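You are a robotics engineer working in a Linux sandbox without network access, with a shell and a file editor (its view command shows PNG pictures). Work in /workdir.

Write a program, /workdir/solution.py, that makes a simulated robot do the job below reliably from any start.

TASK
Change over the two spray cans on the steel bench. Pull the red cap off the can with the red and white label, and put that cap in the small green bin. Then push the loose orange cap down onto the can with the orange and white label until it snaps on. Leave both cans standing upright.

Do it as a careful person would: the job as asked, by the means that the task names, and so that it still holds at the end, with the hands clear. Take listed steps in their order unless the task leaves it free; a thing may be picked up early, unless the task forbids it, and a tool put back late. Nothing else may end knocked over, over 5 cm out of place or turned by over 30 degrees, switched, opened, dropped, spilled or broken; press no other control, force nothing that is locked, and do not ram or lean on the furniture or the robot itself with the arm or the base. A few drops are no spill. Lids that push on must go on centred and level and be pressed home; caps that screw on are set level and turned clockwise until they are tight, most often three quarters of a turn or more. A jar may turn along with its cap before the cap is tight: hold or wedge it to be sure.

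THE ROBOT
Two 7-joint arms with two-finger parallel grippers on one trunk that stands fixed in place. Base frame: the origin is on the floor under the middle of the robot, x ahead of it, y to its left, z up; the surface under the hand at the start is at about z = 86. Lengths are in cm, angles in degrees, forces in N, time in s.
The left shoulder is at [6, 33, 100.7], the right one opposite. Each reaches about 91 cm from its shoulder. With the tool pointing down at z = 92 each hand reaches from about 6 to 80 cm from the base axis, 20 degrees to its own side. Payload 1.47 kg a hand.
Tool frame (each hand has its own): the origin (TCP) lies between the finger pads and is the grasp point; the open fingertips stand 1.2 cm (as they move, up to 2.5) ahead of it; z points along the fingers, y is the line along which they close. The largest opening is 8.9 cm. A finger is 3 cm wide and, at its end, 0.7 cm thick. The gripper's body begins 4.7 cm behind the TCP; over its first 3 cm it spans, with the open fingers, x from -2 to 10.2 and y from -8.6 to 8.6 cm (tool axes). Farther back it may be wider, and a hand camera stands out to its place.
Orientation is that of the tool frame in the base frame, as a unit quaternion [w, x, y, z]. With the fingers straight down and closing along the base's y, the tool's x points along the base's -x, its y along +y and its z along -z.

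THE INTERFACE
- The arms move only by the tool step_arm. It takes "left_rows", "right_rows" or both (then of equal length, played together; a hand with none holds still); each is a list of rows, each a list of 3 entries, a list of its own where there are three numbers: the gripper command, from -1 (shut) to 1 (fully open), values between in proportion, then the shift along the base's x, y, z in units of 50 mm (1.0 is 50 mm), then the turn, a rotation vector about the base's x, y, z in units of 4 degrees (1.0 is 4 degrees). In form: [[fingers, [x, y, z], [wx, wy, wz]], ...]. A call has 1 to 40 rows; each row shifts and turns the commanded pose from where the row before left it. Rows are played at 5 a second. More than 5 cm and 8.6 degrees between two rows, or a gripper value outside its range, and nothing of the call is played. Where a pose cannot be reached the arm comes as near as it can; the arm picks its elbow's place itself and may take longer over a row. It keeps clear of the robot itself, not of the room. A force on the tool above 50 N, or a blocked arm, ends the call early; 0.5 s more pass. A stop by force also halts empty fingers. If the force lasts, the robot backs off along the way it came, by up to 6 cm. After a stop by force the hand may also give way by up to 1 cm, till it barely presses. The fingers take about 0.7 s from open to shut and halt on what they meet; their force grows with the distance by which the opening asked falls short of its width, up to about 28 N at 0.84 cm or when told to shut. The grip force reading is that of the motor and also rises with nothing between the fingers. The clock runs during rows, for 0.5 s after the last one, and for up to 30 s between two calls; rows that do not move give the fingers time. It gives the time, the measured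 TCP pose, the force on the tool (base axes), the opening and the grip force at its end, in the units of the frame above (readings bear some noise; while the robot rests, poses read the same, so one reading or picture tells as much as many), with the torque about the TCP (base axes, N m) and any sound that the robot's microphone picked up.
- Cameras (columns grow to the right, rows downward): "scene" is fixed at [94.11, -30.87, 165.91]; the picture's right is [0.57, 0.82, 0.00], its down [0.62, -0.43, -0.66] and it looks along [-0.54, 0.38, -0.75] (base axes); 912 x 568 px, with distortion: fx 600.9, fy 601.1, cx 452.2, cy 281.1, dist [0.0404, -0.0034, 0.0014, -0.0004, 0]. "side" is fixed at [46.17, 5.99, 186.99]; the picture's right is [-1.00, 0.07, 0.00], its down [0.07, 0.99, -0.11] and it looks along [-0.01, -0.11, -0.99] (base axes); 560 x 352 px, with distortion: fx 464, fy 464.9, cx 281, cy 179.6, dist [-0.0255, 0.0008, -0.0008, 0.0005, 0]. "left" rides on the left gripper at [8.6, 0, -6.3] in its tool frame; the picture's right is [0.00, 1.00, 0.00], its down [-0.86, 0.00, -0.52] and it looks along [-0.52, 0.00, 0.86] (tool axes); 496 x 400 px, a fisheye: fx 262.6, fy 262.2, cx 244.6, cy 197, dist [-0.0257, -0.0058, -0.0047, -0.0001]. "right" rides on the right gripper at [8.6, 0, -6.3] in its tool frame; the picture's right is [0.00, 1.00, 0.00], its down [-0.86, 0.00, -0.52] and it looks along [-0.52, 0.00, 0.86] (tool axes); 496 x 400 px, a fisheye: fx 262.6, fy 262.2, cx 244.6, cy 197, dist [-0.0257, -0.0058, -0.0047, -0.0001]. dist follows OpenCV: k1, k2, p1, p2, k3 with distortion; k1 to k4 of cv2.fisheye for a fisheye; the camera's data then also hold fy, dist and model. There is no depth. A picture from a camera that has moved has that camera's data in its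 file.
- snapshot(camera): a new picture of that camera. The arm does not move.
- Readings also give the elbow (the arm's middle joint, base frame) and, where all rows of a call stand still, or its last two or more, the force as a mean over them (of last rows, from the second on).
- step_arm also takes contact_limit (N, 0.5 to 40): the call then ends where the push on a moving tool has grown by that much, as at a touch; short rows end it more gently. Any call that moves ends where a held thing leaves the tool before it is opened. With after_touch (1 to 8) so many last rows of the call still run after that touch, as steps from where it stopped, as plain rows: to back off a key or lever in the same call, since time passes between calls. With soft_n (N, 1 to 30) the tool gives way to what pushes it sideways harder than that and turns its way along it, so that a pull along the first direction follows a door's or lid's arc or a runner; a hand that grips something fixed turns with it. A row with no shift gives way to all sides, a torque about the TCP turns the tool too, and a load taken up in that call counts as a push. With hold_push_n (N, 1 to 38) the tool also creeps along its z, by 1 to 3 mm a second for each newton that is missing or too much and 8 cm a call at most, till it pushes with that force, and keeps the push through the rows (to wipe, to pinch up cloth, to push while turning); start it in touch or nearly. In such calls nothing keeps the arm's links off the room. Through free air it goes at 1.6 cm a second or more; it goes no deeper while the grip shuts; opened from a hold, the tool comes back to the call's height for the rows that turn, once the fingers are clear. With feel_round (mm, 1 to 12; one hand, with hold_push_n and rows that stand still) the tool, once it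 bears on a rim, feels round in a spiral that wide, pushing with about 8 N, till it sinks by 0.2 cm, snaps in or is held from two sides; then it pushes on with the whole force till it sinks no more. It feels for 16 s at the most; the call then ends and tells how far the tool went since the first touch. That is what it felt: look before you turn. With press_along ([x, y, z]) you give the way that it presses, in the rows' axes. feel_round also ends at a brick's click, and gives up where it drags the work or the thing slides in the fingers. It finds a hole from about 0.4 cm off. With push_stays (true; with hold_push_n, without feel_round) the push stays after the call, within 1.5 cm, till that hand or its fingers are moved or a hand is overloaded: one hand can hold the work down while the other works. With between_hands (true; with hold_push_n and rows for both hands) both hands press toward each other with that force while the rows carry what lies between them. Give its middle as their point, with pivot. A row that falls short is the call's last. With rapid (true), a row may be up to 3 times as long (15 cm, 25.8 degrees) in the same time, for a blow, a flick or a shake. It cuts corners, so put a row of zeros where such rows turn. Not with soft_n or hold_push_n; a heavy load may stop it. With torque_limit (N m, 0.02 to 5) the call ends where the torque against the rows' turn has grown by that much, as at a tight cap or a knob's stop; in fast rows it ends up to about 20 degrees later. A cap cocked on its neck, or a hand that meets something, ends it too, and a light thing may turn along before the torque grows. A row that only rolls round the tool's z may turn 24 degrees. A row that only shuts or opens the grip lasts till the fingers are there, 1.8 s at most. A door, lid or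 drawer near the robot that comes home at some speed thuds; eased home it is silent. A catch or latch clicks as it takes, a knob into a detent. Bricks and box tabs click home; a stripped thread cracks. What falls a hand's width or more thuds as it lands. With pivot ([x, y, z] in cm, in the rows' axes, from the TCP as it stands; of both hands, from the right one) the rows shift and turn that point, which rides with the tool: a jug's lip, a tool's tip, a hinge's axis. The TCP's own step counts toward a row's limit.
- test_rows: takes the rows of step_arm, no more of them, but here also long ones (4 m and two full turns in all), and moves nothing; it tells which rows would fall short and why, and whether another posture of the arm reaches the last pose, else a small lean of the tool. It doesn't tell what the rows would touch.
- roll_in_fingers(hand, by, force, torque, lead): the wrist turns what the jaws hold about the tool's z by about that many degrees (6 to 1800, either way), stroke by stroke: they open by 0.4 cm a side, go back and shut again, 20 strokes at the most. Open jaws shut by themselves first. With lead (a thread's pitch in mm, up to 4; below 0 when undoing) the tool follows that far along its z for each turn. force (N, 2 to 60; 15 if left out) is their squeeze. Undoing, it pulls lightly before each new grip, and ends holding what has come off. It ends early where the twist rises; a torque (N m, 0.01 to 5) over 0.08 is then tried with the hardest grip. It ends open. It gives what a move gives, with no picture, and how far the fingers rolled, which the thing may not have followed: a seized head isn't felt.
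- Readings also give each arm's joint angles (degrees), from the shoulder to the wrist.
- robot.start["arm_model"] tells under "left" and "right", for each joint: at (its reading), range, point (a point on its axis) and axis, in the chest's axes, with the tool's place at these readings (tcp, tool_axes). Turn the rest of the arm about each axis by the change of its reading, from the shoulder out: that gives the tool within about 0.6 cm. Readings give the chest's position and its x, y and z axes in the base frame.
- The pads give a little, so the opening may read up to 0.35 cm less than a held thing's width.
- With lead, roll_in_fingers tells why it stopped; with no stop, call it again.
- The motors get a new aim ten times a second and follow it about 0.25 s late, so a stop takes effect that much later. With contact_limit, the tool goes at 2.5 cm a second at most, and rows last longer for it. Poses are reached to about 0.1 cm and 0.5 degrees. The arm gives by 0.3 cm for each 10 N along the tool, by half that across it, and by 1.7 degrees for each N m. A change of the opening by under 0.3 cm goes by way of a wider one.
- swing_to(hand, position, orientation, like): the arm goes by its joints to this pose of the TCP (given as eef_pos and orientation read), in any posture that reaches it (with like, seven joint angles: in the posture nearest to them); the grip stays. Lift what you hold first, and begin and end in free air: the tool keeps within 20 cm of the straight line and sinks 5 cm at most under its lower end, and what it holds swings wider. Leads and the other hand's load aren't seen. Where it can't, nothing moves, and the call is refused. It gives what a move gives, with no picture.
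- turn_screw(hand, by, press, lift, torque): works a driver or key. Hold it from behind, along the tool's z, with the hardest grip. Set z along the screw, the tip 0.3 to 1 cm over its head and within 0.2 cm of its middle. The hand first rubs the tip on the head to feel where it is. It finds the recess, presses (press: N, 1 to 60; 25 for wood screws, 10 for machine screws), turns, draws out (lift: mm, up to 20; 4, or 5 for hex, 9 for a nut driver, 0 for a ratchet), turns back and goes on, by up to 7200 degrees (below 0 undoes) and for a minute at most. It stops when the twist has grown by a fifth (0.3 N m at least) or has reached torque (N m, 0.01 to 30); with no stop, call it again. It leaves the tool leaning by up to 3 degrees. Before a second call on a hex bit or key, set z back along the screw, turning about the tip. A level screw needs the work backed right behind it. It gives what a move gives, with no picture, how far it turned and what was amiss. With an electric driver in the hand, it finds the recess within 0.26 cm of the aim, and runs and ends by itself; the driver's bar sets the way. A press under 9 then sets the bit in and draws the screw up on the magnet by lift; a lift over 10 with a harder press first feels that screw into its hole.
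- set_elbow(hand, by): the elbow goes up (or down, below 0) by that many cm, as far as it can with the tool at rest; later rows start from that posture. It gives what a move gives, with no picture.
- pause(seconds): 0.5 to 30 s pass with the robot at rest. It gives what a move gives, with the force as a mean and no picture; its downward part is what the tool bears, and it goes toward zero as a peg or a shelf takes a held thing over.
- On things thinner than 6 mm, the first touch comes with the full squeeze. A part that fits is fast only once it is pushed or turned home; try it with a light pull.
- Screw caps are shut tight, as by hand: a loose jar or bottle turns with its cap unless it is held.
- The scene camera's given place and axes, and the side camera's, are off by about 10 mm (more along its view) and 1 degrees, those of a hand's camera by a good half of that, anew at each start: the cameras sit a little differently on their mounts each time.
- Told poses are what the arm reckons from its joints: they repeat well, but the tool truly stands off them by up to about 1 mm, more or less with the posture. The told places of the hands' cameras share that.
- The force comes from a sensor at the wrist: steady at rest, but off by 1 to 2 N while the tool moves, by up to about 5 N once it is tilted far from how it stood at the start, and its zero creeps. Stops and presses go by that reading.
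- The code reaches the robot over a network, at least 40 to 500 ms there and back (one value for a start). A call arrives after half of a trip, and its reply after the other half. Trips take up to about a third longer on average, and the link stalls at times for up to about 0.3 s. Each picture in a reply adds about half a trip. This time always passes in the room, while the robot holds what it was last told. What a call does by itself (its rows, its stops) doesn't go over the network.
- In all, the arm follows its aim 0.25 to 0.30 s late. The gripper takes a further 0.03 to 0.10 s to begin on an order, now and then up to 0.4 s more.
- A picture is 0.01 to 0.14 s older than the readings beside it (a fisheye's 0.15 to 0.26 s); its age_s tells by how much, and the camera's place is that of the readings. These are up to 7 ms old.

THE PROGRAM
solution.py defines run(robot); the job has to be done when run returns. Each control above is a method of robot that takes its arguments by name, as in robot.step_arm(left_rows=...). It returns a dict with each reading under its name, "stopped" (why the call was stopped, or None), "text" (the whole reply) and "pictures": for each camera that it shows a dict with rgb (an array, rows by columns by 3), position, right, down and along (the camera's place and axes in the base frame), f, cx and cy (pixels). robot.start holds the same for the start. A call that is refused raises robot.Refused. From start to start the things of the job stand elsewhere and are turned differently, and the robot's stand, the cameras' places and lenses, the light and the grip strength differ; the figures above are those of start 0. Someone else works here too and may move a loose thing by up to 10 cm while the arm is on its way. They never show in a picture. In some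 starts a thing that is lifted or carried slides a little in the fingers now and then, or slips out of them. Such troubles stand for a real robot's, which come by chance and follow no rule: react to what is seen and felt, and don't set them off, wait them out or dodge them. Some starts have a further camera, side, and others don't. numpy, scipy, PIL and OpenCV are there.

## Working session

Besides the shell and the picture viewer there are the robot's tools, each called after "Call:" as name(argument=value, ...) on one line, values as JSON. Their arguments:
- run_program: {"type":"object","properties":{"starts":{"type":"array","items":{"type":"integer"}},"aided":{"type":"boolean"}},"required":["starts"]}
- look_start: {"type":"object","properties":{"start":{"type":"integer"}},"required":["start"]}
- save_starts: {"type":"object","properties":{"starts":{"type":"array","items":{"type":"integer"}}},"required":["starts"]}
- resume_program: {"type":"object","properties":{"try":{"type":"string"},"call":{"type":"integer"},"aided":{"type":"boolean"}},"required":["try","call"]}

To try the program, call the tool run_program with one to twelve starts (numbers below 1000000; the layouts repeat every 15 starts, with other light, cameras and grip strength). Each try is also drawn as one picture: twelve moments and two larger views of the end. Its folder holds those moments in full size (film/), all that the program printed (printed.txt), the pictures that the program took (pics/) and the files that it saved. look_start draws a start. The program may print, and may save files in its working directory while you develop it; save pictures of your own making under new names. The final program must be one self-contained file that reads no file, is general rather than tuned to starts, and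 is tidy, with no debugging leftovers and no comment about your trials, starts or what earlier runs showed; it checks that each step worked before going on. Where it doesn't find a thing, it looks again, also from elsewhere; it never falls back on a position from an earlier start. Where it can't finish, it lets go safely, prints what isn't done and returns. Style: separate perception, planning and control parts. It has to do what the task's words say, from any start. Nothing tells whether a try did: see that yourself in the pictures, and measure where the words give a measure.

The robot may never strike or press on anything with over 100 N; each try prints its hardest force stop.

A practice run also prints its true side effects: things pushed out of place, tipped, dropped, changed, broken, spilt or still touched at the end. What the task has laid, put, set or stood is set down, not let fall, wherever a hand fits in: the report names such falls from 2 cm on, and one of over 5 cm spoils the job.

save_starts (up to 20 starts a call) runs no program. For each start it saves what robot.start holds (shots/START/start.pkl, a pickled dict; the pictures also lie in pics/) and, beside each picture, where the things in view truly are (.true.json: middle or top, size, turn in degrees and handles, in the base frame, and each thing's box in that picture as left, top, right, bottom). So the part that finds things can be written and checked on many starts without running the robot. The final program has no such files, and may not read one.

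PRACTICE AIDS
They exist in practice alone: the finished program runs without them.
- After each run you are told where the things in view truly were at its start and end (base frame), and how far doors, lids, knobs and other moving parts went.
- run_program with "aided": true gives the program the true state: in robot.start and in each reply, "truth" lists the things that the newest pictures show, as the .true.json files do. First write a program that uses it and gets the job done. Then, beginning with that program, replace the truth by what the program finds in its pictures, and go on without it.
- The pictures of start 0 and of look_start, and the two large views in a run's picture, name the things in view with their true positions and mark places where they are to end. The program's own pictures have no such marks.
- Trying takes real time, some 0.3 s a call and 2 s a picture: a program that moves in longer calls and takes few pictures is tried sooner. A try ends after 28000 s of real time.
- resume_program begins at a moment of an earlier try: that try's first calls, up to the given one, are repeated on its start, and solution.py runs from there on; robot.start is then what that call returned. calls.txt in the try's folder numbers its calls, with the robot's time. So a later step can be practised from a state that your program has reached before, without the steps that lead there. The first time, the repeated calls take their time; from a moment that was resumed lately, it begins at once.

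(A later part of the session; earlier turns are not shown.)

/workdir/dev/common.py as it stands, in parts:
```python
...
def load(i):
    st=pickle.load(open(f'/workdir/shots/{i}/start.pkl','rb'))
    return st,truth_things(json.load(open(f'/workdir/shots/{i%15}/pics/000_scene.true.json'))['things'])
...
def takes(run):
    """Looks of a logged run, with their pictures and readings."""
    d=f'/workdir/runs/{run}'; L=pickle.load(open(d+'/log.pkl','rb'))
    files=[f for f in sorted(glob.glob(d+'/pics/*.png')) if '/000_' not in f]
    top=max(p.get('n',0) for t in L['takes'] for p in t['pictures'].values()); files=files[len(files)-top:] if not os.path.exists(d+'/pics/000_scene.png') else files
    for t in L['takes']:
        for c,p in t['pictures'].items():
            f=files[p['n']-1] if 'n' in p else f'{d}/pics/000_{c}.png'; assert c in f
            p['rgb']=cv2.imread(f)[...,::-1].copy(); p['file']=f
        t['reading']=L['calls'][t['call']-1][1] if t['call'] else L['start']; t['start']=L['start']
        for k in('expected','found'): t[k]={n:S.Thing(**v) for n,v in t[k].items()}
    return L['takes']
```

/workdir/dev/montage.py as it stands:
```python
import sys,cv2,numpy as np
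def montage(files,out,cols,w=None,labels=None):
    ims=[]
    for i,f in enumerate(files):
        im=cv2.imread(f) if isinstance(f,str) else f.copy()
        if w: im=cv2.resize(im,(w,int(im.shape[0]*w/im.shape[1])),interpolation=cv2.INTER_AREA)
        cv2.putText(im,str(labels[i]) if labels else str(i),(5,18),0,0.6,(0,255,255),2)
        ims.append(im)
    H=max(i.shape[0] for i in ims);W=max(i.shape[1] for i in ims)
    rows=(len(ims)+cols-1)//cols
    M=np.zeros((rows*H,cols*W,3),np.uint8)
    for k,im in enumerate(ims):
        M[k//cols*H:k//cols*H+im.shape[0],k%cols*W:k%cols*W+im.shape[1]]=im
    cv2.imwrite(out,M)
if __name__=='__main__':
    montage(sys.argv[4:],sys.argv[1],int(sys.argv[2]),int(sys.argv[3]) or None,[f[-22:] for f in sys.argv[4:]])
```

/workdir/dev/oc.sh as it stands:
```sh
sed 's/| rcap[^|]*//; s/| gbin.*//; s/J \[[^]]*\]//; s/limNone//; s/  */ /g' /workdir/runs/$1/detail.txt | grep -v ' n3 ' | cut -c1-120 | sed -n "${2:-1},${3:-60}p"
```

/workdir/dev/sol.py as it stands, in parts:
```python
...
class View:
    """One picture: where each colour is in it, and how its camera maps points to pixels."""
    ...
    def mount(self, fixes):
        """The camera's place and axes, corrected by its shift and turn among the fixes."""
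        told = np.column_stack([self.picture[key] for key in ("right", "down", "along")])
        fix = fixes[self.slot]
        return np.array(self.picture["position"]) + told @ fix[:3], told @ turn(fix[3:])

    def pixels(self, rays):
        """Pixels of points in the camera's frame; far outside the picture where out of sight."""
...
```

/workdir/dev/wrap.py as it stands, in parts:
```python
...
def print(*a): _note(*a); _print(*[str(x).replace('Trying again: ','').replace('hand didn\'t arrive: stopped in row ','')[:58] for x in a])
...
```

Call:
run_program(starts=[17,18,20,22,24,26,27,29], aided=true)

```text
start 17: the program ran to its end; ended at 428 s after 308 calls; force stops 0; side effects: degreaser/cap was dropped, not set down; picture: runs/019_start17/film.png
truly, at the start (base frame, cm): penetrating oil can middle [47.4, 12.0, 94.1], turned -90.0 degrees; lid middle [47.4, 12.0, 101.3], turned -90.0 degrees; small green bin middle [72.3, 9.8, 89.0], turned 156.0 degrees; brake cleaner can middle [47.4, -10.0, 94.1], turned -90.0 degrees; lid middle [42.0, 0.0, 88.3], turned -90.0 degrees
truly, at the end (base frame, cm): penetrating oil can middle [47.4, 12.0, 94.1], turned -90.0 degrees; lid middle [47.4, 12.0, 101.3], turned -90.0 degrees; small green bin middle [72.3, 9.8, 89.0], turned 156.0 degrees; brake cleaner can middle [47.4, -10.0, 94.1], turned -90.0 degrees; steel cross member middle [65.0, -36.5, 87.9], turned -89.0 degrees; lid middle [47.4, -10.0, 101.3], turned -12.0 degrees; steel cross member middle [67.4, 31.0, 87.9], turned -2.0 degrees; part sensor plunger middle [74.2, -60.0, 90.5], slid to -0.0 (shut 0.0, open 0.6); red jig clamp arm middle [81.1, -64.5, 99.4], turned to 88.0 degrees (shut -3.0, open 91.0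); steel cross member middle [87.0, -37.0, 87.9], turned -92.0 degrees
truly, parts that move: part sensor plunger slides from 0 (shut) to 6 (open) mm: -0 at the start, -0 to -0 on the way, -0 at the end; red jig clamp arm turns from -3 (shut) to 91 (open) degrees: 88 at the start, 88 to 88 on the way, 88 at the end
SCENE drop.
SCENE drop.
SCENE drop.
Not done: the red cap is not in the bin.

start 18: the program ran to its end; ended at 384 s after 312 calls; force stops 0; side effects: degreaser/cap was dropped, not set down; picture: runs/019_start18/film.png
truly, at the start (base frame, cm): penetrating oil can middle [45.7, 17.0, 94.1], turned -90.0 degrees; lid middle [45.7, 17.0, 101.3], turned -90.0 degrees; small green bin middle [67.4, 8.6, 89.0], turned 139.0 degrees; brake cleaner can middle [45.7, -5.0, 94.1], turned -90.0 degrees; lid middle [42.0, 5.0, 88.3], turned -90.0 degrees
truly, at the end (base frame, cm): penetrating oil can middle [45.7, 17.0, 94.1], turned -90.0 degrees; lid middle [45.7, 17.0, 101.3], turned -90.0 degrees; small green bin middle [67.4, 8.6, 89.0], turned 139.0 degrees; brake cleaner can middle [45.7, -5.0, 94.1], turned -90.0 degrees; steel cross member middle [65.0, -31.5, 87.9], turned -88.0 degrees; lid middle [45.7, -5.0, 101.3], turned 139.0 degrees; steel cross member middle [65.7, 36.0, 87.9], turned -2.0 degrees; part sensor plunger middle [74.2, -55.0, 90.5], slid to -0.0 (shut 0.0, open 0.6); red jig clamp arm middle [81.1, -59.5, 99.4], turned to 88.0 degrees (shut -3.0, open 91.0)
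truly, parts that move: red jig clamp arm turns from -3 (shut) to 91 (open) degrees: 88 at the start, 88 to 88 on the way, 88 at the end; part sensor plunger slides from 0 (shut) to 6 (open) mm: -0 at the start, -0 to -0 on the way, -0 at the end
SCENE drop.
SCENE drop.
SCENE drop.
Not done: the red cap is not in the bin.

start 20: the program ran to its end; ended at 158 s after 147 calls; force stops 0; side effects: none; picture: runs/019_start20/film.png
truly, at the start (base frame, cm): penetrating oil can middle [59.3, 11.7, 94.1], turned -40.0 degrees; lid middle [59.3, 11.7, 101.3], turned -40.0 degrees; small green bin middle [89.4, -3.9, 89.0], turned 83.0 degrees; brake cleaner can middle [58.7, -4.8, 94.1], turned 128.0 degrees; lid middle [42.0, 0.0, 88.3], turned -90.0 degrees
truly, at the end (base frame, cm): penetrating oil can middle [59.3, 11.7, 94.1], turned -40.0 degrees; lid middle [59.3, 11.7, 101.3], turned -40.0 degrees; small green bin middle [89.4, -3.9, 89.0], turned 83.0 degrees; brake cleaner can middle [58.7, -4.8, 94.1], turned 128.0 degrees; steel cross member middle [65.0, -36.5, 87.9], turned -89.0 degrees; part sensor plunger middle [74.2, -60.0, 90.5], slid to -0.0 (shut 0.0, open 0.6); steel cross member middle [86.1, 31.0, 87.9], turned -2.0 degrees; lid middle [60.1, 2.1, 89.3], turned 141.0 degrees
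truly, parts that move: part sensor plunger slides from 0 (shut) to 6 (open) mm: -0 at the start, -0 to -0 on the way, -0 at the end; red jig clamp arm turns from -3 (shut) to 91 (open) degrees: 88 at the start, 88 to 88 on the way, 88 at the end
SCENE drop.
no clear way was found.
no clear way was found.
no clear way was found.
no clear way was found.
no clear way was found.
no clear way was found.
no clear way was found.
no clear way was found.
no clear way was found.
no clear way was found.
no clear way was found.
no clear way was found.
no clear way was found.
no clear way was found.
no clear way was found.
Not done: the red cap is not in the bin; the orange cap is

start 22: the program ran to its end; ended at 299 s after 270 calls; force stops 0; side effects: degreaser/cap was dropped, not set down; picture: runs/019_start22/film.png
truly, at the start (base frame, cm): penetrating oil can middle [50.0, 12.0, 94.1], turned -90.0 degrees; lid middle [50.0, 12.0, 101.3], turned -90.0 degrees; small green bin middle [70.8, -3.7, 89.0], turned 172.0 degrees; brake cleaner can middle [50.0, -10.0, 94.1], turned -90.0 degrees; lid middle [42.0, 0.0, 88.3], turned -90.0 degrees
truly, at the end (base frame, cm): penetrating oil can middle [50.0, 12.0, 94.1], turned -90.0 degrees; lid middle [50.0, 12.0, 101.3], turned -90.0 degrees; small green bin middle [71.4, -4.1, 89.0], turned 175.0 degrees; brake cleaner can middle [49.7, -10.0, 94.1], turned -88.0 degrees; steel cross member middle [65.0, -36.5, 87.9], turned -88.0 degrees; lid middle [49.7, -10.0, 101.3], turned 76.0 degrees; steel cross member middle [70.0, 31.0, 87.9], turned -2.0 degrees; part sensor plunger middle [74.2, -60.0, 90.5], slid to -0.0 (shut 0.0, open 0.6); red jig clamp arm middle [81.1, -64.5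, 99.4], turned to 88.0 degrees (shut -3.0, open 91.0); steel cross member middle [87.0, -37.0, 87.9], turned -92.0 degrees
truly, parts that move: part sensor plunger slides from 0 (shut) to 6 (open) mm: -0 at the start, -0 to -0 on the way, -0 at the end; red jig clamp arm turns from -3 (shut) to 91 (open) degrees: 88 at the start, 88 to 88 on the way, 88 at the end
SCENE drop.
SCENE drop.
SCENE drop.
Not done: the red cap is not in the bin.

start 24: the program ran to its end; ended at 143 s after 142 calls; force stops 0; side effects: none; picture: runs/019_start24/film.png
truly, at the start (base frame, cm): penetrating oil can middle [37.0, 17.0, 94.1], turned -90.0 degrees; lid middle [37.0, 17.0, 101.3], turned -90.0 degrees; small green bin middle [63.0, 7.1, 89.0], turned -30.0 degrees; brake cleaner can middle [56.1, -8.5, 94.1], turned 89.0 degrees; lid middle [42.0, 5.0, 88.3], turned -90.0 degrees; steel cross member middle [57.0, 36.0, 87.9], turned -2.0 degrees
truly, at the end (base frame, cm): penetrating oil can middle [37.0, 17.0, 94.1], turned -90.0 degrees; lid middle [37.0, 17.0, 101.3], turned -90.0 degrees; small green bin middle [63.0, 7.1, 89.0], turned -30.0 degrees; brake cleaner can middle [56.1, -8.5, 94.1], turned 89.0 degrees; lid middle [36.5, -7.1, 89.3], turned -109.0 degrees; steel cross member middle [65.0, -31.5, 87.9], turned -88.0 degrees; red jig clamp arm middle [81.1, -59.5, 99.4], turned to 88.0 degrees (shut -3.0, open 91.0); part sensor plunger middle [74.2, -55.0, 90.5], slid to -0.0 (shut 0.0, open 0.6); part sensor plunger middle [62.8, -70.0, 90.5], slid to -0.0 (shut 0.0, open 0.6)
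truly, parts that move: red jig clamp arm turns from -3 (shut) to 91 (open) degrees: 88 at the start, 88 to 88 on the way, 88 at the end; part sensor plunger slides from 0 (shut) to 6 (open) mm: -0 at the start, -0 to -0 on the way, -0 at the end
the right hand didn't arrive: it fell short.
SCENE drop.
something is in the left hand's way.
no clear way was found.
no clear way was found.
no clear way was found.
no clear way was found.
no clear way was found.
no clear way was found.
no clear way was found.
no clear way was found.
no clear way was found.
no clear way was found.
no clear way was found.
no clear way was found.
no clear way was found.
While clearing the hands: no clear way was found.
While clearing the hands: no clear way was found.
While clearing the hands: no clear way was found.
Not done: the red cap is not in the bin; the orange cap is

start 26: the program ran to its end; ended at 352 s after 265 calls; force stops 0; side effects: degreaser/cap was dropped, not set down; picture: runs/019_start26/film.png
truly, at the start (base frame, cm): penetrating oil can middle [56.7, 6.2, 94.1], turned 139.0 degrees; lid middle [56.7, 6.2, 101.3], turned 139.0 degrees; small green bin middle [78.3, -7.5, 89.0], turned 47.0 degrees; brake cleaner can middle [48.7, -18.9, 94.1], turned -5.0 degrees; lid middle [32.0, -10.0, 88.3], turned -90.0 degrees
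truly, at the end (base frame, cm): penetrating oil can middle [56.7, 6.2, 94.1], turned 139.0 degrees; lid middle [56.7, 6.2, 101.3], turned 139.0 degrees; small green bin middle [78.3, -7.5, 89.0], turned 47.0 degrees; brake cleaner can middle [48.7, -18.9, 94.1], turned -5.0 degrees; lid middle [48.7, -18.9, 101.3], turned 142.0 degrees; steel cross member middle [55.0, -46.5, 87.9], turned -89.0 degrees; steel cross member middle [59.9, 21.0, 87.9], turned -2.0 degrees; steel cross member middle [77.0, -47.0, 87.9], turned -92.0 degrees; part sensor plunger middle [64.2, -70.0, 90.5], slid to -0.0 (shut 0.0, open 0.6)
truly, parts that move: part sensor plunger slides from 0 (shut) to 6 (open) mm: -0 at the start, -0 to -0 on the way, -0 at the end; red jig clamp arm turns from -3 (shut) to 91 (open) degrees: 88 at the start, 88 to 88 on the way, 88 at the end
SCENE drop.
SCENE drop.
SCENE drop.
Not done: the red cap is not in the bin.

start 27: the program ran to its end; ended at 219 s after 180 calls; force stops 0; side effects: degreaser/cap is still touched; degreaser/cap was dropped, not set down; picture: runs/019_start27/film.png
truly, at the start (base frame, cm): penetrating oil can middle [56.0, 10.1, 94.1], turned -80.0 degrees; lid middle [56.0, 10.1, 101.3], turned -80.0 degrees; small green bin middle [68.2, -12.2, 89.0], turned 129.0 degrees; brake cleaner can middle [45.8, -9.9, 94.1], turned 64.0 degrees; lid middle [32.0, -10.0, 88.3], turned -90.0 degrees
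truly, at the end (base frame, cm): penetrating oil can middle [56.0, 10.1, 94.1], turned -80.0 degrees; lid middle [56.0, 10.1, 101.3], turned -80.0 degrees; small green bin middle [68.2, -12.2, 89.0], turned 129.0 degrees; brake cleaner can middle [45.8, -9.9, 94.1], turned 64.0 degrees; steel cross member middle [55.0, -46.5, 87.9], turned -88.0 degrees; steel cross member middle [77.0, -47.0, 87.9], turned -92.0 degrees; red jig clamp arm middle [71.1, -74.5, 99.4], turned to 88.0 degrees (shut -3.0, open 91.0); part sensor plunger middle [64.2, -70.0, 90.5], slid to -0.0 (shut 0.0, open 0.6); steel cross member middle [77.3, 21.0, 87.9], turned -2.0 degrees
truly, parts that move: part sensor plunger slides from 0 (shut) to 6 (open) mm: -0 at the start, -0 to -0 on the way, -0 at the end; red jig clamp arm turns from -3 (shut) to 91 (open) degrees: 88 at the start, 88 to 88 on the way, 88 at the end
SCENE drop.
SCENE drop.
no clear way was found.
no clear way was found.
no clear way was found.
no clear way was found.
no clear way was found.
no clear way was found.
no clear way was found.
no clear way was found.
no clear way was found.
no clear way was found.
no clear way was found.
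no clear way was found.
no clear way was found.
no clear way was found.
Not done: the red cap is not in the bin; the orange cap is

start 29: the program ran to its end; ended at 208 s after 163 calls; force stops 0; side effects: none; picture: runs/019_start29/film.png
truly, at the start (base frame, cm): penetrating oil can middle [58.9, 6.5, 94.1], turned 50.0 degrees; lid middle [58.9, 6.5, 101.3], turned 50.0 degrees; small green bin middle [75.5, 7.9, 89.0], turned 102.0 degrees; brake cleaner can middle [58.9, -14.5, 94.1], turned 118.0 degrees; lid middle [42.0, 0.0, 88.3], turned -90.0 degrees
truly, at the end (base frame, cm): penetrating oil can middle [58.9, 6.5, 94.1], turned 50.0 degrees; lid middle [58.9, 6.5, 101.3], turned 50.0 degrees; small green bin middle [75.5, 7.9, 89.0], turned 102.0 degrees; brake cleaner can middle [58.9, -14.5, 94.1], turned 118.0 degrees; steel cross member middle [60.1, 31.0, 87.9], turned -2.0 degrees; steel cross member middle [65.0, -36.5, 87.9], turned -88.0 degrees
truly, parts that move: part sensor plunger slides from 0 (shut) to 6 (open) mm: -0 at the start, -0 to -0 on the way, -0 at the end; red jig clamp arm turns from -3 (shut) to 91 (open) degrees: 88 at the start, 88 to 88 on the way, 88 at the end
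SCENE drop.
the right hand didn't arrive: it fell short.
the right hand didn't arrive: it fell short.
the right 22 (right hand): the held thing left the tool; t
not in sight: the orange cap.
Not done: the red cap is not in the bin; the orange cap is
```

```bash
cd /workdir && f() { sed 's/| rcap[^|]*//; s/| gbin.*//; s/limNone//; s/F \[[^]]*\]//; s/  */ /g' runs/$1/detail.txt | grep -v ' n3 ' | cut -c1-150; }; for s in 20 24; do echo == $s; f 019_start$s | awk '/no clear/{n++} n<3' | tail -32; done
```

```text
== 20
 LOOK0 0.8s | ocap [42. -0.3 88.3] e0.27 
 t6.1 l n22 [ 54. 37.1 116. -55. -0.2 45. ] w 8.87 J [ 36 -19 -50 110 30 67 -77] 
 t11.3 r n22 [ 53.9 -37. 116. 55.1 0.1 45.1] w 8.87 J [ 33 -18 -47 111 31 68 -78] 
 LOOK1 0.3s | ocap [42.2 0. 88.3] e24.46 
 ELBOW left [3.69, 38.21, 129.9] [ 27 -16 -43 110 34 69 -80] None
 ELBOW right [4.11, -36.51, 130.2] [ 15 -14 -34 110 37 71 -83] None
 LOOK2 0.2s | ocap [42.2 0. 88.3] e24.46 
 t21.2 r n18 [ 42.2 -0. 100.1 125.2 -0.1 89.9] w 8.87 J [ 40 2 3 108 0 69 -83] 
 LOOK3 0.2s | ocap [42.2 0. 88.3] e0.20 
 t24.8 r n6 lim6.0 [ 42.2 0. 94.6 125.2 -0.1 89.9] w 8.87 J [ 39 5 3 115 0 60 -83] 
 LOOK4 0.2s | ocap [42.2 -0. 88.3] e0.20 
 t28.4 r n6 lim6.0 [ 42.2 -0. 89.1 125.2 0.3 90. ] w 8.87 J [ 39 9 3 119 -1 52 -82] 
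 LOOK5 0.2s | ocap [42.2 -0. 88.3] e0.22 
 t32.8 r n8 [ 42.2 -0. 97.3 125.2 0.3 90. ] w 6.49 J [ 38 4 4 111 0 65 -83] 
 LOOK6 0.2s | ocap [42.3 -0.1 96.4] ax[0.01 0. 1. ] e0.24 
 t39.2 r n18 [ 58.7 -4.8 107.8 110.4 -0.2 90.1] w 6.49 J [ 31 27 -5 63 2 90 -83] 
 LOOK7 0.4s | ocap [ 58.8 -4.9 106.8] ax[0. 0. 1.] e0.36 
 t42.1 r n2 [ 58.7 -4.8 107.7 109.8 -0.2 90.1] w 6.49 J [ 32 27 -5 63 2 90 -83] 
 t44.5 r n9 [ 57.5 3.7 112.3 109.9 0. 49.9] w 6.49 J [ 17 30 7 61 37 88 -88] 
Trying again: SCENE drop.
 t50.1 r n15 [ 48. -37. 116. 54.9 0. 44.9] w 8.87 J [ -8 -22 -16 119 40 76 -86] 
 LOOK8 1.1s | ocap [60.3 2.2 89.2] ax[-0.63 -0.77 0.01] e0.24 
Trying again: no clear way was found.
 ELBOW left [5.39, 33.69, 130.5] [-13 -11 -9 109 44 75 -87] None
 ELBOW right [-0.49, -33.49, 129.7] [ -8 -22 -15 119 40 76 -86] None
 LOOK9 0.3s | ocap [60.3 2.2 89.2] ax[-0.63 -0.77 0.01] e0.27 
Trying again: no clear way was found.
 ELBOW left [5.39, 33.69, 130.5] [-13 -11 -10 109 44 75 -87] None
 ELBOW right [-0.49, -33.49, 129.7] [ -8 -22 -15 119 40 76 -86] None
 LOOK10 0.2s | ocap [60.3 2.2 89.2] ax[-0.63 -0.78 0.01] e0.26 
== 24
 LOOK8 0.3s | ocap [ 56.3 -8.5 106.8] ax[-0.01 0. 1. ] e0.17 
 t53.7 r n20 [ 56.1 -8.4 107.7 60. 0.2 89. ] w 6.48 J [ 55 19 -37 78 12 86 -42] 
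 LOOK9 0.2s | ocap [ 56.2 -8.2 106.9] ax[ 0. -0.03 1. ] e0.07 
 t56.8 r n2 [ 56. -8.7 107.6 59.9 0.1 90.5] w 6.48 J [ 55 20 -37 77 12 87 -42] 
 t59.0 r n8 [ 54.8 0.1 112.1 60.1 -0.1 56.9] w 6.48 J [ 63 0 -34 103 22 50 -41] 
Trying again: SCENE drop.
 t65.7 r n19 [ 54. -43. 122. 54.8 0.2 45.1] w 8.88 J [ 34 -8 -60 92 37 85 -82] 
 LOOK10 0.4s | ocap [46.1 8.4 88.3] ax[ 0. -0. -1.] e0.11 
 t75.5 l n15 [ 46.2 8.4 100.4 -8. 0.1 114.9] w 8.88 J [ 78 62 -98 79 56 126 -17] 
 LOOK11 0.3s | ocap [46. 8.3 88.3] ax[ 0. 0. -1.] e0.05 
 t79.4 l n6 lim6.0 [ 46.2 8.2 94.9 -8.1 -0. 114.8] w 8.88 J [ 81 66 -96 86 58 120 -19] 
 LOOK12 0.2s | ocap [46. 8.3 88.3] ax[ 0. 0. -1.] e0.03 
 t83.3 l n6 lim6.0 [ 46.2 8.4 89.4 -7.6 -0.3 115.3] w 8.88 J [ 82 70 -92 92 62 116 -20] 
 LOOK13 0.2s | ocap [46. 8.3 88.3] ax[ 0. 0. -1.] e0.06 
 t88.3 l n8 [ 46.2 8.3 97.7 -7.5 -0.4 115.3] w 6.56 J [ 79 63 -96 83 56 123 -17] 
 LOOK14 0.2s | ocap [45.8 8.4 96.5] ax[-0.02 0. -1. ] e0.22 
 t97.0 l n22 [ 36.5 -7.6 95.8 -59.6 0.4 39.1] w 6.56 J [ 80 -6 -36 152 -31 -19 16] 
 LOOK15 0.3s | ocap [37. -8.5 95.3] ax[ 0.5 -0.83 -0.24] e0.06 
Trying again: something is in the left hand's way.
 LOOK16 0.2s | ocap [37. -8.5 95.3] ax[ 0.5 -0.83 -0.24] e0.09 
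 LOOK17 0.2s | ocap [37. -8.5 95.3] ax[ 0.5 -0.83 -0.24] e0.10 
 t105.5 l n10 [ 36.3 -8.2 95.9 -20. -0.2 40.2] w 6.56 J [ 52 14 29 124 99 -48 -60] 
 LOOK18 0.2s | ocap [37.3 -8.5 95.3] ax[ 0.91 -0.32 -0.26] e0.17 
 t108.6 l n2 [ 36.2 -8.2 95.9 -20. 0.2 39.9] w 6.56 J [ 52 14 29 124 99 -48 -60] 
 t113.2 l n20 lim4.0 [ 36.2 -8.2 90.1 -20. 0.2 39.8] w 6.56 J [ 54 21 27 129 86 -50 -44] 
 t117.7 l n6 [ 36.1 -8.2 95.8 -20. 0.2 39.8] w 7.68 J [ 52 14 29 124 98 -49 -59] 
Trying again: no clear way was found.
 ELBOW left [11.21, 22.22, 127.9] [ 52 14 29 124 98 -49 -59] None
 ELBOW right [7.31, -37.59, 130.09] [ 34 -8 -60 92 37 85 -82] None
Trying again: no clear way was found.
 ELBOW left [11.21, 22.22, 127.9] [ 52 14 29 124 98 -49 -59] None
 ELBOW right [7.31, -37.59, 130.09] [ 34 -8 -60 92 37 85 -82] None
```

```bash
cd /workdir && f() { sed 's/| rcap[^|]*//; s/| gbin.*//; s/limNone//; s/F \[[^]]*\]//; s/  */ /g' runs/$1/detail.txt | grep -v ' n3 ' | cut -c1-170; }; echo == 27; f 019_start27 | awk '/no clear/{n++} n<2' | tail -18; echo == 29; f 019_start29 | awk '/SCENE/{n++} n>0' | head -48
```

```text
== 27
 LOOK9 1.1s | ocap [52.4 -9.5 88.3] e0.13 
 t67.1 r n6 lim6.0 [ 52.6 -9.5 94.9 0. -0.2 115.1] w 8.88 J [26 31 -5 76 11 96 20] 
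 LOOK10 1.0s | ocap [52.4 -9.5 88.3] e0.16 
 t71.9 r n6 lim6.0 [ 52.5 -9.5 89.4 0.1 0.1 114.8] w 8.88 J [26 33 -5 82 12 88 18] 
 LOOK11 0.2s | ocap [52.7 -9.4 88.3] e0.23 
 t76.8 r n8 [ 52.5 -9.6 97.6 0.1 0.1 114.8] w 6.6 J [ 25 30 -5 73 11 100 20] 
 LOOK12 0.2s | ocap [52.3 -9.6 96.4] ax[ 0.02 -0.01 1. ] e0.18 
 t82.8 r n13 [ 45.7 -9.8 108.1 0.2 0.2 114.1] w 6.6 J [ 27 16 -3 76 11 109 25] 
 LOOK13 0.2s | ocap [ 45.5 -9.9 106.8] ax[ 0. -0.01 1. ] e0.32 
 t86.1 r n2 [ 45.8 -9.8 108.1 -0.4 0. 114.1] w 6.6 J [ 27 16 -3 76 11 109 26] 
 t88.8 r n10 [ 51.1 -4.4 112.6 -0.1 0. 68.7] w 6.6 J [ 36 -3 2 100 -14 66 41] 
Trying again: SCENE drop.
 t95.2 r n17 [ 54. -42.9 122. 55. -0.1 45. ] w 8.88 J [ 26 -7 -54 92 39 86 -84] {'heard': 'thud'}
 LOOK14 0.9s | ocap [ -9.2 -15.5 77. ] ax[-0.31 -0.95 0.08] e74.12 
Trying again: no clear way was found.
 ELBOW left [-0.51, 32.81, 129.7] [-12 -22 -13 119 40 76 -87] None
 ELBOW right [7.69, -36.89, 130.19] [ 26 -6 -54 92 39 86 -84] None
 LOOK15 0.2s | ocap [ -8.6 -15.7 77.4] ax[-0.31 -0.95 0.08] e73.63 
== 29
Trying again: SCENE drop.
 t66.4 r n13 [ 47.9 -36.9 116. 55. 0.2 44.7] w 8.84 J [ 3 -24 -24 120 36 73 -83] 
 LOOK8 0.3s | ocap [50. 2.1 88.3] e0.10 
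 t77.5 r n26 [ 50. 2. 100.3 -174.1 -0.1 115.2] w 8.84 J [ 35 3 8 115 -22 44 -129] 
 LOOK9 0.2s | ocap [50.1 2.1 88.3] e0.15 
 t83.0 r n6 lim6.0 [ 49.9 2.2 94.9 -174.1 -0.1 115.2] w 8.84 J [ 34 6 8 120 -27 36 -124] 
 LOOK10 0.3s | ocap [50. 2.1 88.3] e0.13 
 t88.6 r n6 lim6.0 [ 50. 2.1 89.4 -174.1 0.2 114.7] w 8.84 J [ 35 12 7 122 -33 30 -118] 
 LOOK11 0.3s | ocap [50. 2.2 88.3] e0.13 
 t95.2 r n8 [ 50. 2.1 97.7 -174.1 0.2 114.7] w 6.61 J [ 34 5 9 117 -24 41 -127] 
 LOOK12 0.3s | ocap [50.1 2. 96.5] ax[-0.01 -0. 1. ] e0.17 
 t104.8 r n20 [ 59.1 -14.5 107.9 149.9 -0.2 114.2] w 6.61 J [ 24 5 2 99 -22 64 -116] 
 LOOK13 0.2s | ocap [ 59.2 -14.5 106.8] ax[ 0.02 -0.02 1. ] e0.20 
 t109.7 r n2 [ 58.9 -14.4 108. 150.1 0.1 115.7] w 6.61 J [ 25 4 3 100 -24 64 -114] 
 t112.1 r n9 [ 62.6 -10.2 112.3 150.2 -0. 88.8] w 6.61 J [ 21 44 1 27 0 110 -128] {'right hand out of reach, approached as far as the arm can': 'row 6 (row 6: the arm is 
 t114.9 r n9 [ 58.8 -14.4 110. 150. 0.2 115.8] w 6.61 J [ 29 4 -2 97 -23 67 -116] 
Trying again: the right hand didn't arrive: it fell short.
 LOOK14 0.2s | ocap [ 58.9 -14.5 108.9] ax[-0. -0.01 1. ] e0.14 
 LOOK15 0.2s | ocap [ 58.9 -14.5 108.9] ax[-0.01 -0.01 1. ] e0.14 
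 t124.0 r n10 [ 59. -14.4 107.9 110.1 -0. 115.6] w 6.61 J [ 32 19 -3 77 -24 88 -79] 
 LOOK16 0.2s | ocap [ 59.1 -14.4 106.8] ax[-0.02 0.01 1. ] e0.17 
 t128.8 r n2 [ 59. -14.6 107.9 109.6 0.1 114.3] w 6.61 J [ 32 19 -3 77 -23 89 -79] 
 t131.2 r n10 [ 64.1 -12.5 112.2 109.6 -0.2 82.5] w 6.61 J [ 15 45 4 25 5 110 -90] {'right hand out of reach, approached as far as the arm can': 'row 7 (row 7: the arm is
 t134.1 r n10 [ 59. -14.6 110. 109.8 0.2 114.4] w 6.55 J [ 30 20 0 72 -24 92 -80] 
Trying again: the right hand didn't arrive: it fell short.
 LOOK17 0.2s | ocap [ 59.1 -14.7 108.8] ax[-0.01 0. 1. ] e0.08 
 LOOK18 0.2s | ocap [ 59.1 -14.7 108.8] ax[-0.01 0. 1. ] e0.08 
 t145.7 r n22 [ 58.3 -16.1 107.9 168.4 -0. 115.1] w 0.0 J [ 34 -3 -12 109 -18 54 -138] {'stopped': 'stopped in row 22 (right hand): the held thing left the tool; the comm
Trying again: the right hand didn't arrive: stopped in row 22 (right hand): the held thing left the tool; the commanded pose is now the measured one.
 t151.5 r n22 [ 53.9 -37. 116. 54.9 -0.2 45.5] w 0.0 J [ 8 -13 -28 110 39 72 -84] 
 LOOK19 0.8s 
 t159.7 r n9 [ 64. -26. 120. 70.3 0.3 60. ] w 8.87 J [ 11 19 -23 62 37 94 -76] 
 t162.8 l n9 [ 64. 25.9 120. -70. -0. 60. ] w 8.87 J [ 21 21 -38 61 43 96 -78] 
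 LOOK20 1.1s 
 t169.8 l n12 [ 54. 22.1 124. 0.1 -0.1 54.8] w 8.87 J [ 33 -20 -13 105 -18 61 24] 
 t173.8 r n12 [ 54. -22. 124.1 0.1 0.2 54.8] w 8.87 J [ 20 -19 -3 105 -12 60 20] 
 LOOK21 1.0s 
Trying again: not in sight: the orange cap.
 t181.4 l n16 [ 54. 36.9 116. -85.1 0.4 45.1] w 8.87 J [ 15 11 -47 85 49 107 -111] 
 t185.8 r n15 [ 54. -37. 115.9 54.8 -0. 45.3] w 8.87 J [ 25 -16 -42 110 34 69 -80] 
 LOOK22 1.0s 
 t191.9 r n9 [ 64. -26. 120. 70. -0.1 59.9] w 8.87 J [ 22 21 -40 62 44 96 -79] 
 t194.9 l n8 [ 64. 25.9 120.1 -70. -0. 60. ] w 8.87 J [ 26 23 -46 61 47 98 -80] 
 LOOK23 1.0s 
 t201.8 r n12 [ 54. -22. 124.1 0.2 0.2 54.9] w 8.87 J [ 36 -20 -14 105 -18 62 24] 
 t205.7 l n12 [ 54.1 22. 124.1 0.3 0. 54.8] w 8.87 J [ 38 -20 -17 104 -20 62 26] 
 LOOK24 1.0s 
Not done: the red cap is not in the bin; the orange cap is not snapped on.
```

```bash
cd /workdir && sed 's/| rcap[^|]*//; s/| gbin.*//; s/limNone//; s/F \[[^]]*\]//; s/  */ /g' runs/019_start24/detail.txt | grep -v ' n3 ' | grep -B6 -A1 -m1 'fell short' | cut -c1-200; grep -l "fell short" runs/01[0278]*/detail.txt; cd dev; python3 - <<'E'
from common import *
st,T=load(0); print(np.array(st['arm_model']['left']['range']))
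E
```

```text
 LOOK5 0.2s | ocap [42.1 5.1 96.5] ax[0. 0. 1.] e0.09 
 t38.5 r n18 [ 56.2 -8.6 107.7 140.1 -0. 90.1] w 6.56 J [ 48 18 -28 78 8 86 -120] 
 LOOK6 0.2s | ocap [ 56.3 -8.6 106.9] ax[-0.01 0.01 1. ] e0.17 
 t41.5 r n2 [ 56.2 -8.5 107.6 140.1 -0.2 89.6] w 6.56 J [ 48 18 -28 78 9 86 -120] 
 t43.2 r n9 [ 58.8 -7.6 111.8 139.8 -0.1 74.2] w 6.56 J [ 23 48 -18 20 30 120 -117] {'right hand out of reach, approached as far as the arm can': 'row 5 (row 5: the arm is stretched; short by 1.1 cm a
 t45.6 r n8 [ 56.2 -8.6 107.7 140.1 -0.3 89.8] w 6.56 J [ 49 18 -30 78 9 86 -120] 
Trying again: the right hand didn't arrive: it fell short.
 LOOK7 0.3s | ocap [ 56.3 -8.5 106.7] ax[-0.01 0. 1. ] e0.17 
[[-175.  175.]
 [-116.  118.]
 [-175.  175.]
 [  -3.  181.]
 [-175.  175.]
 [ -95.  178.]
 [-175.  175.]]
```

View /workdir/runs/019_start29/film.png

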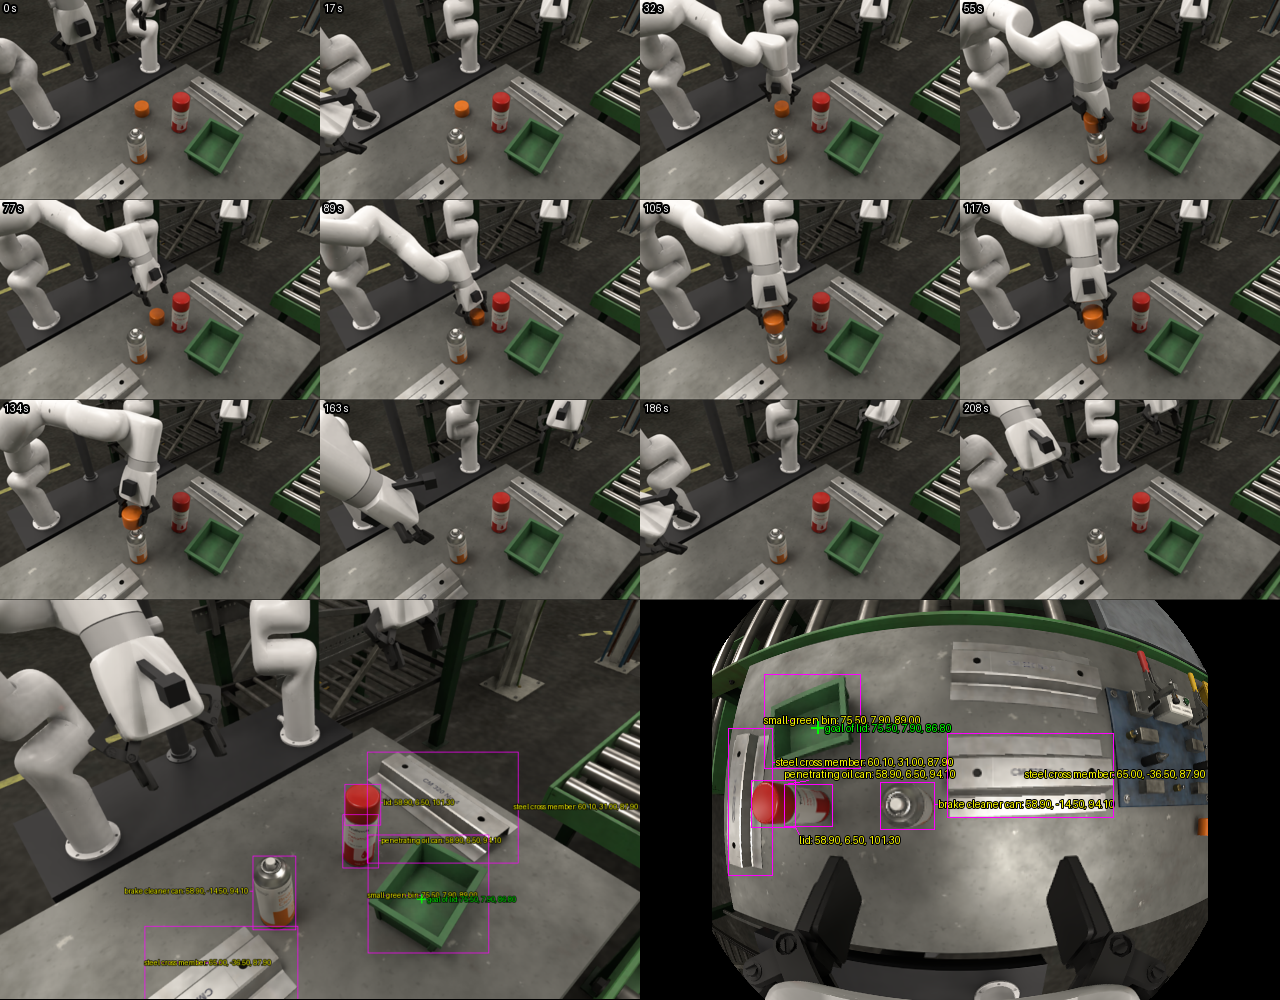

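```bash
cd /workdir/dev && cat > top.py <<'E'
from common import *
# bench-plane orthophotos
out=[]
for arg in sys.argv[1:]:
    run,k,c=arg.split(':'); t=takes(run)[int(k)]; v=S.View(c,t['pictures'][c]); eye,ax=v.mount(t['fixes'])
    X,Y=np.meshgrid(np.arange(120,0,-.33),np.arange(115,-115,-.33),indexing='ij'); P=np.stack([X,Y,X*0+86],-1)
    px=v.pixels((P-eye)@ax).astype(np.float32); im=cv2.remap(np.ascontiguousarray(t['pictures'][c]['rgb'][...,::-1]),px,None,cv2.INTER_LINEAR)
    for x in range(20,120,20):
        for y in range(-100,101,20):
            q=(int((115-y)/.33),int((120-x)/.33)); cv2.circle(im,q,1,(0,255,255),-1)
            if y==100: cv2.putText(im,str(x),q,0,.4,(0,255,255))
            if x==20: cv2.putText(im,str(y),(q[0]-8,q[1]+30),0,.4,(0,255,255))
    out.append(im)
cv2.imwrite('v.png',np.vstack([np.hstack(out[i:i+2]) for i in range(0,len(out),2)]))
E
python3 top.py 019_start29:24:right 019_start29:24:left 019_start29:22:side 017_start4001:1:left
```

```text
(no output)
```

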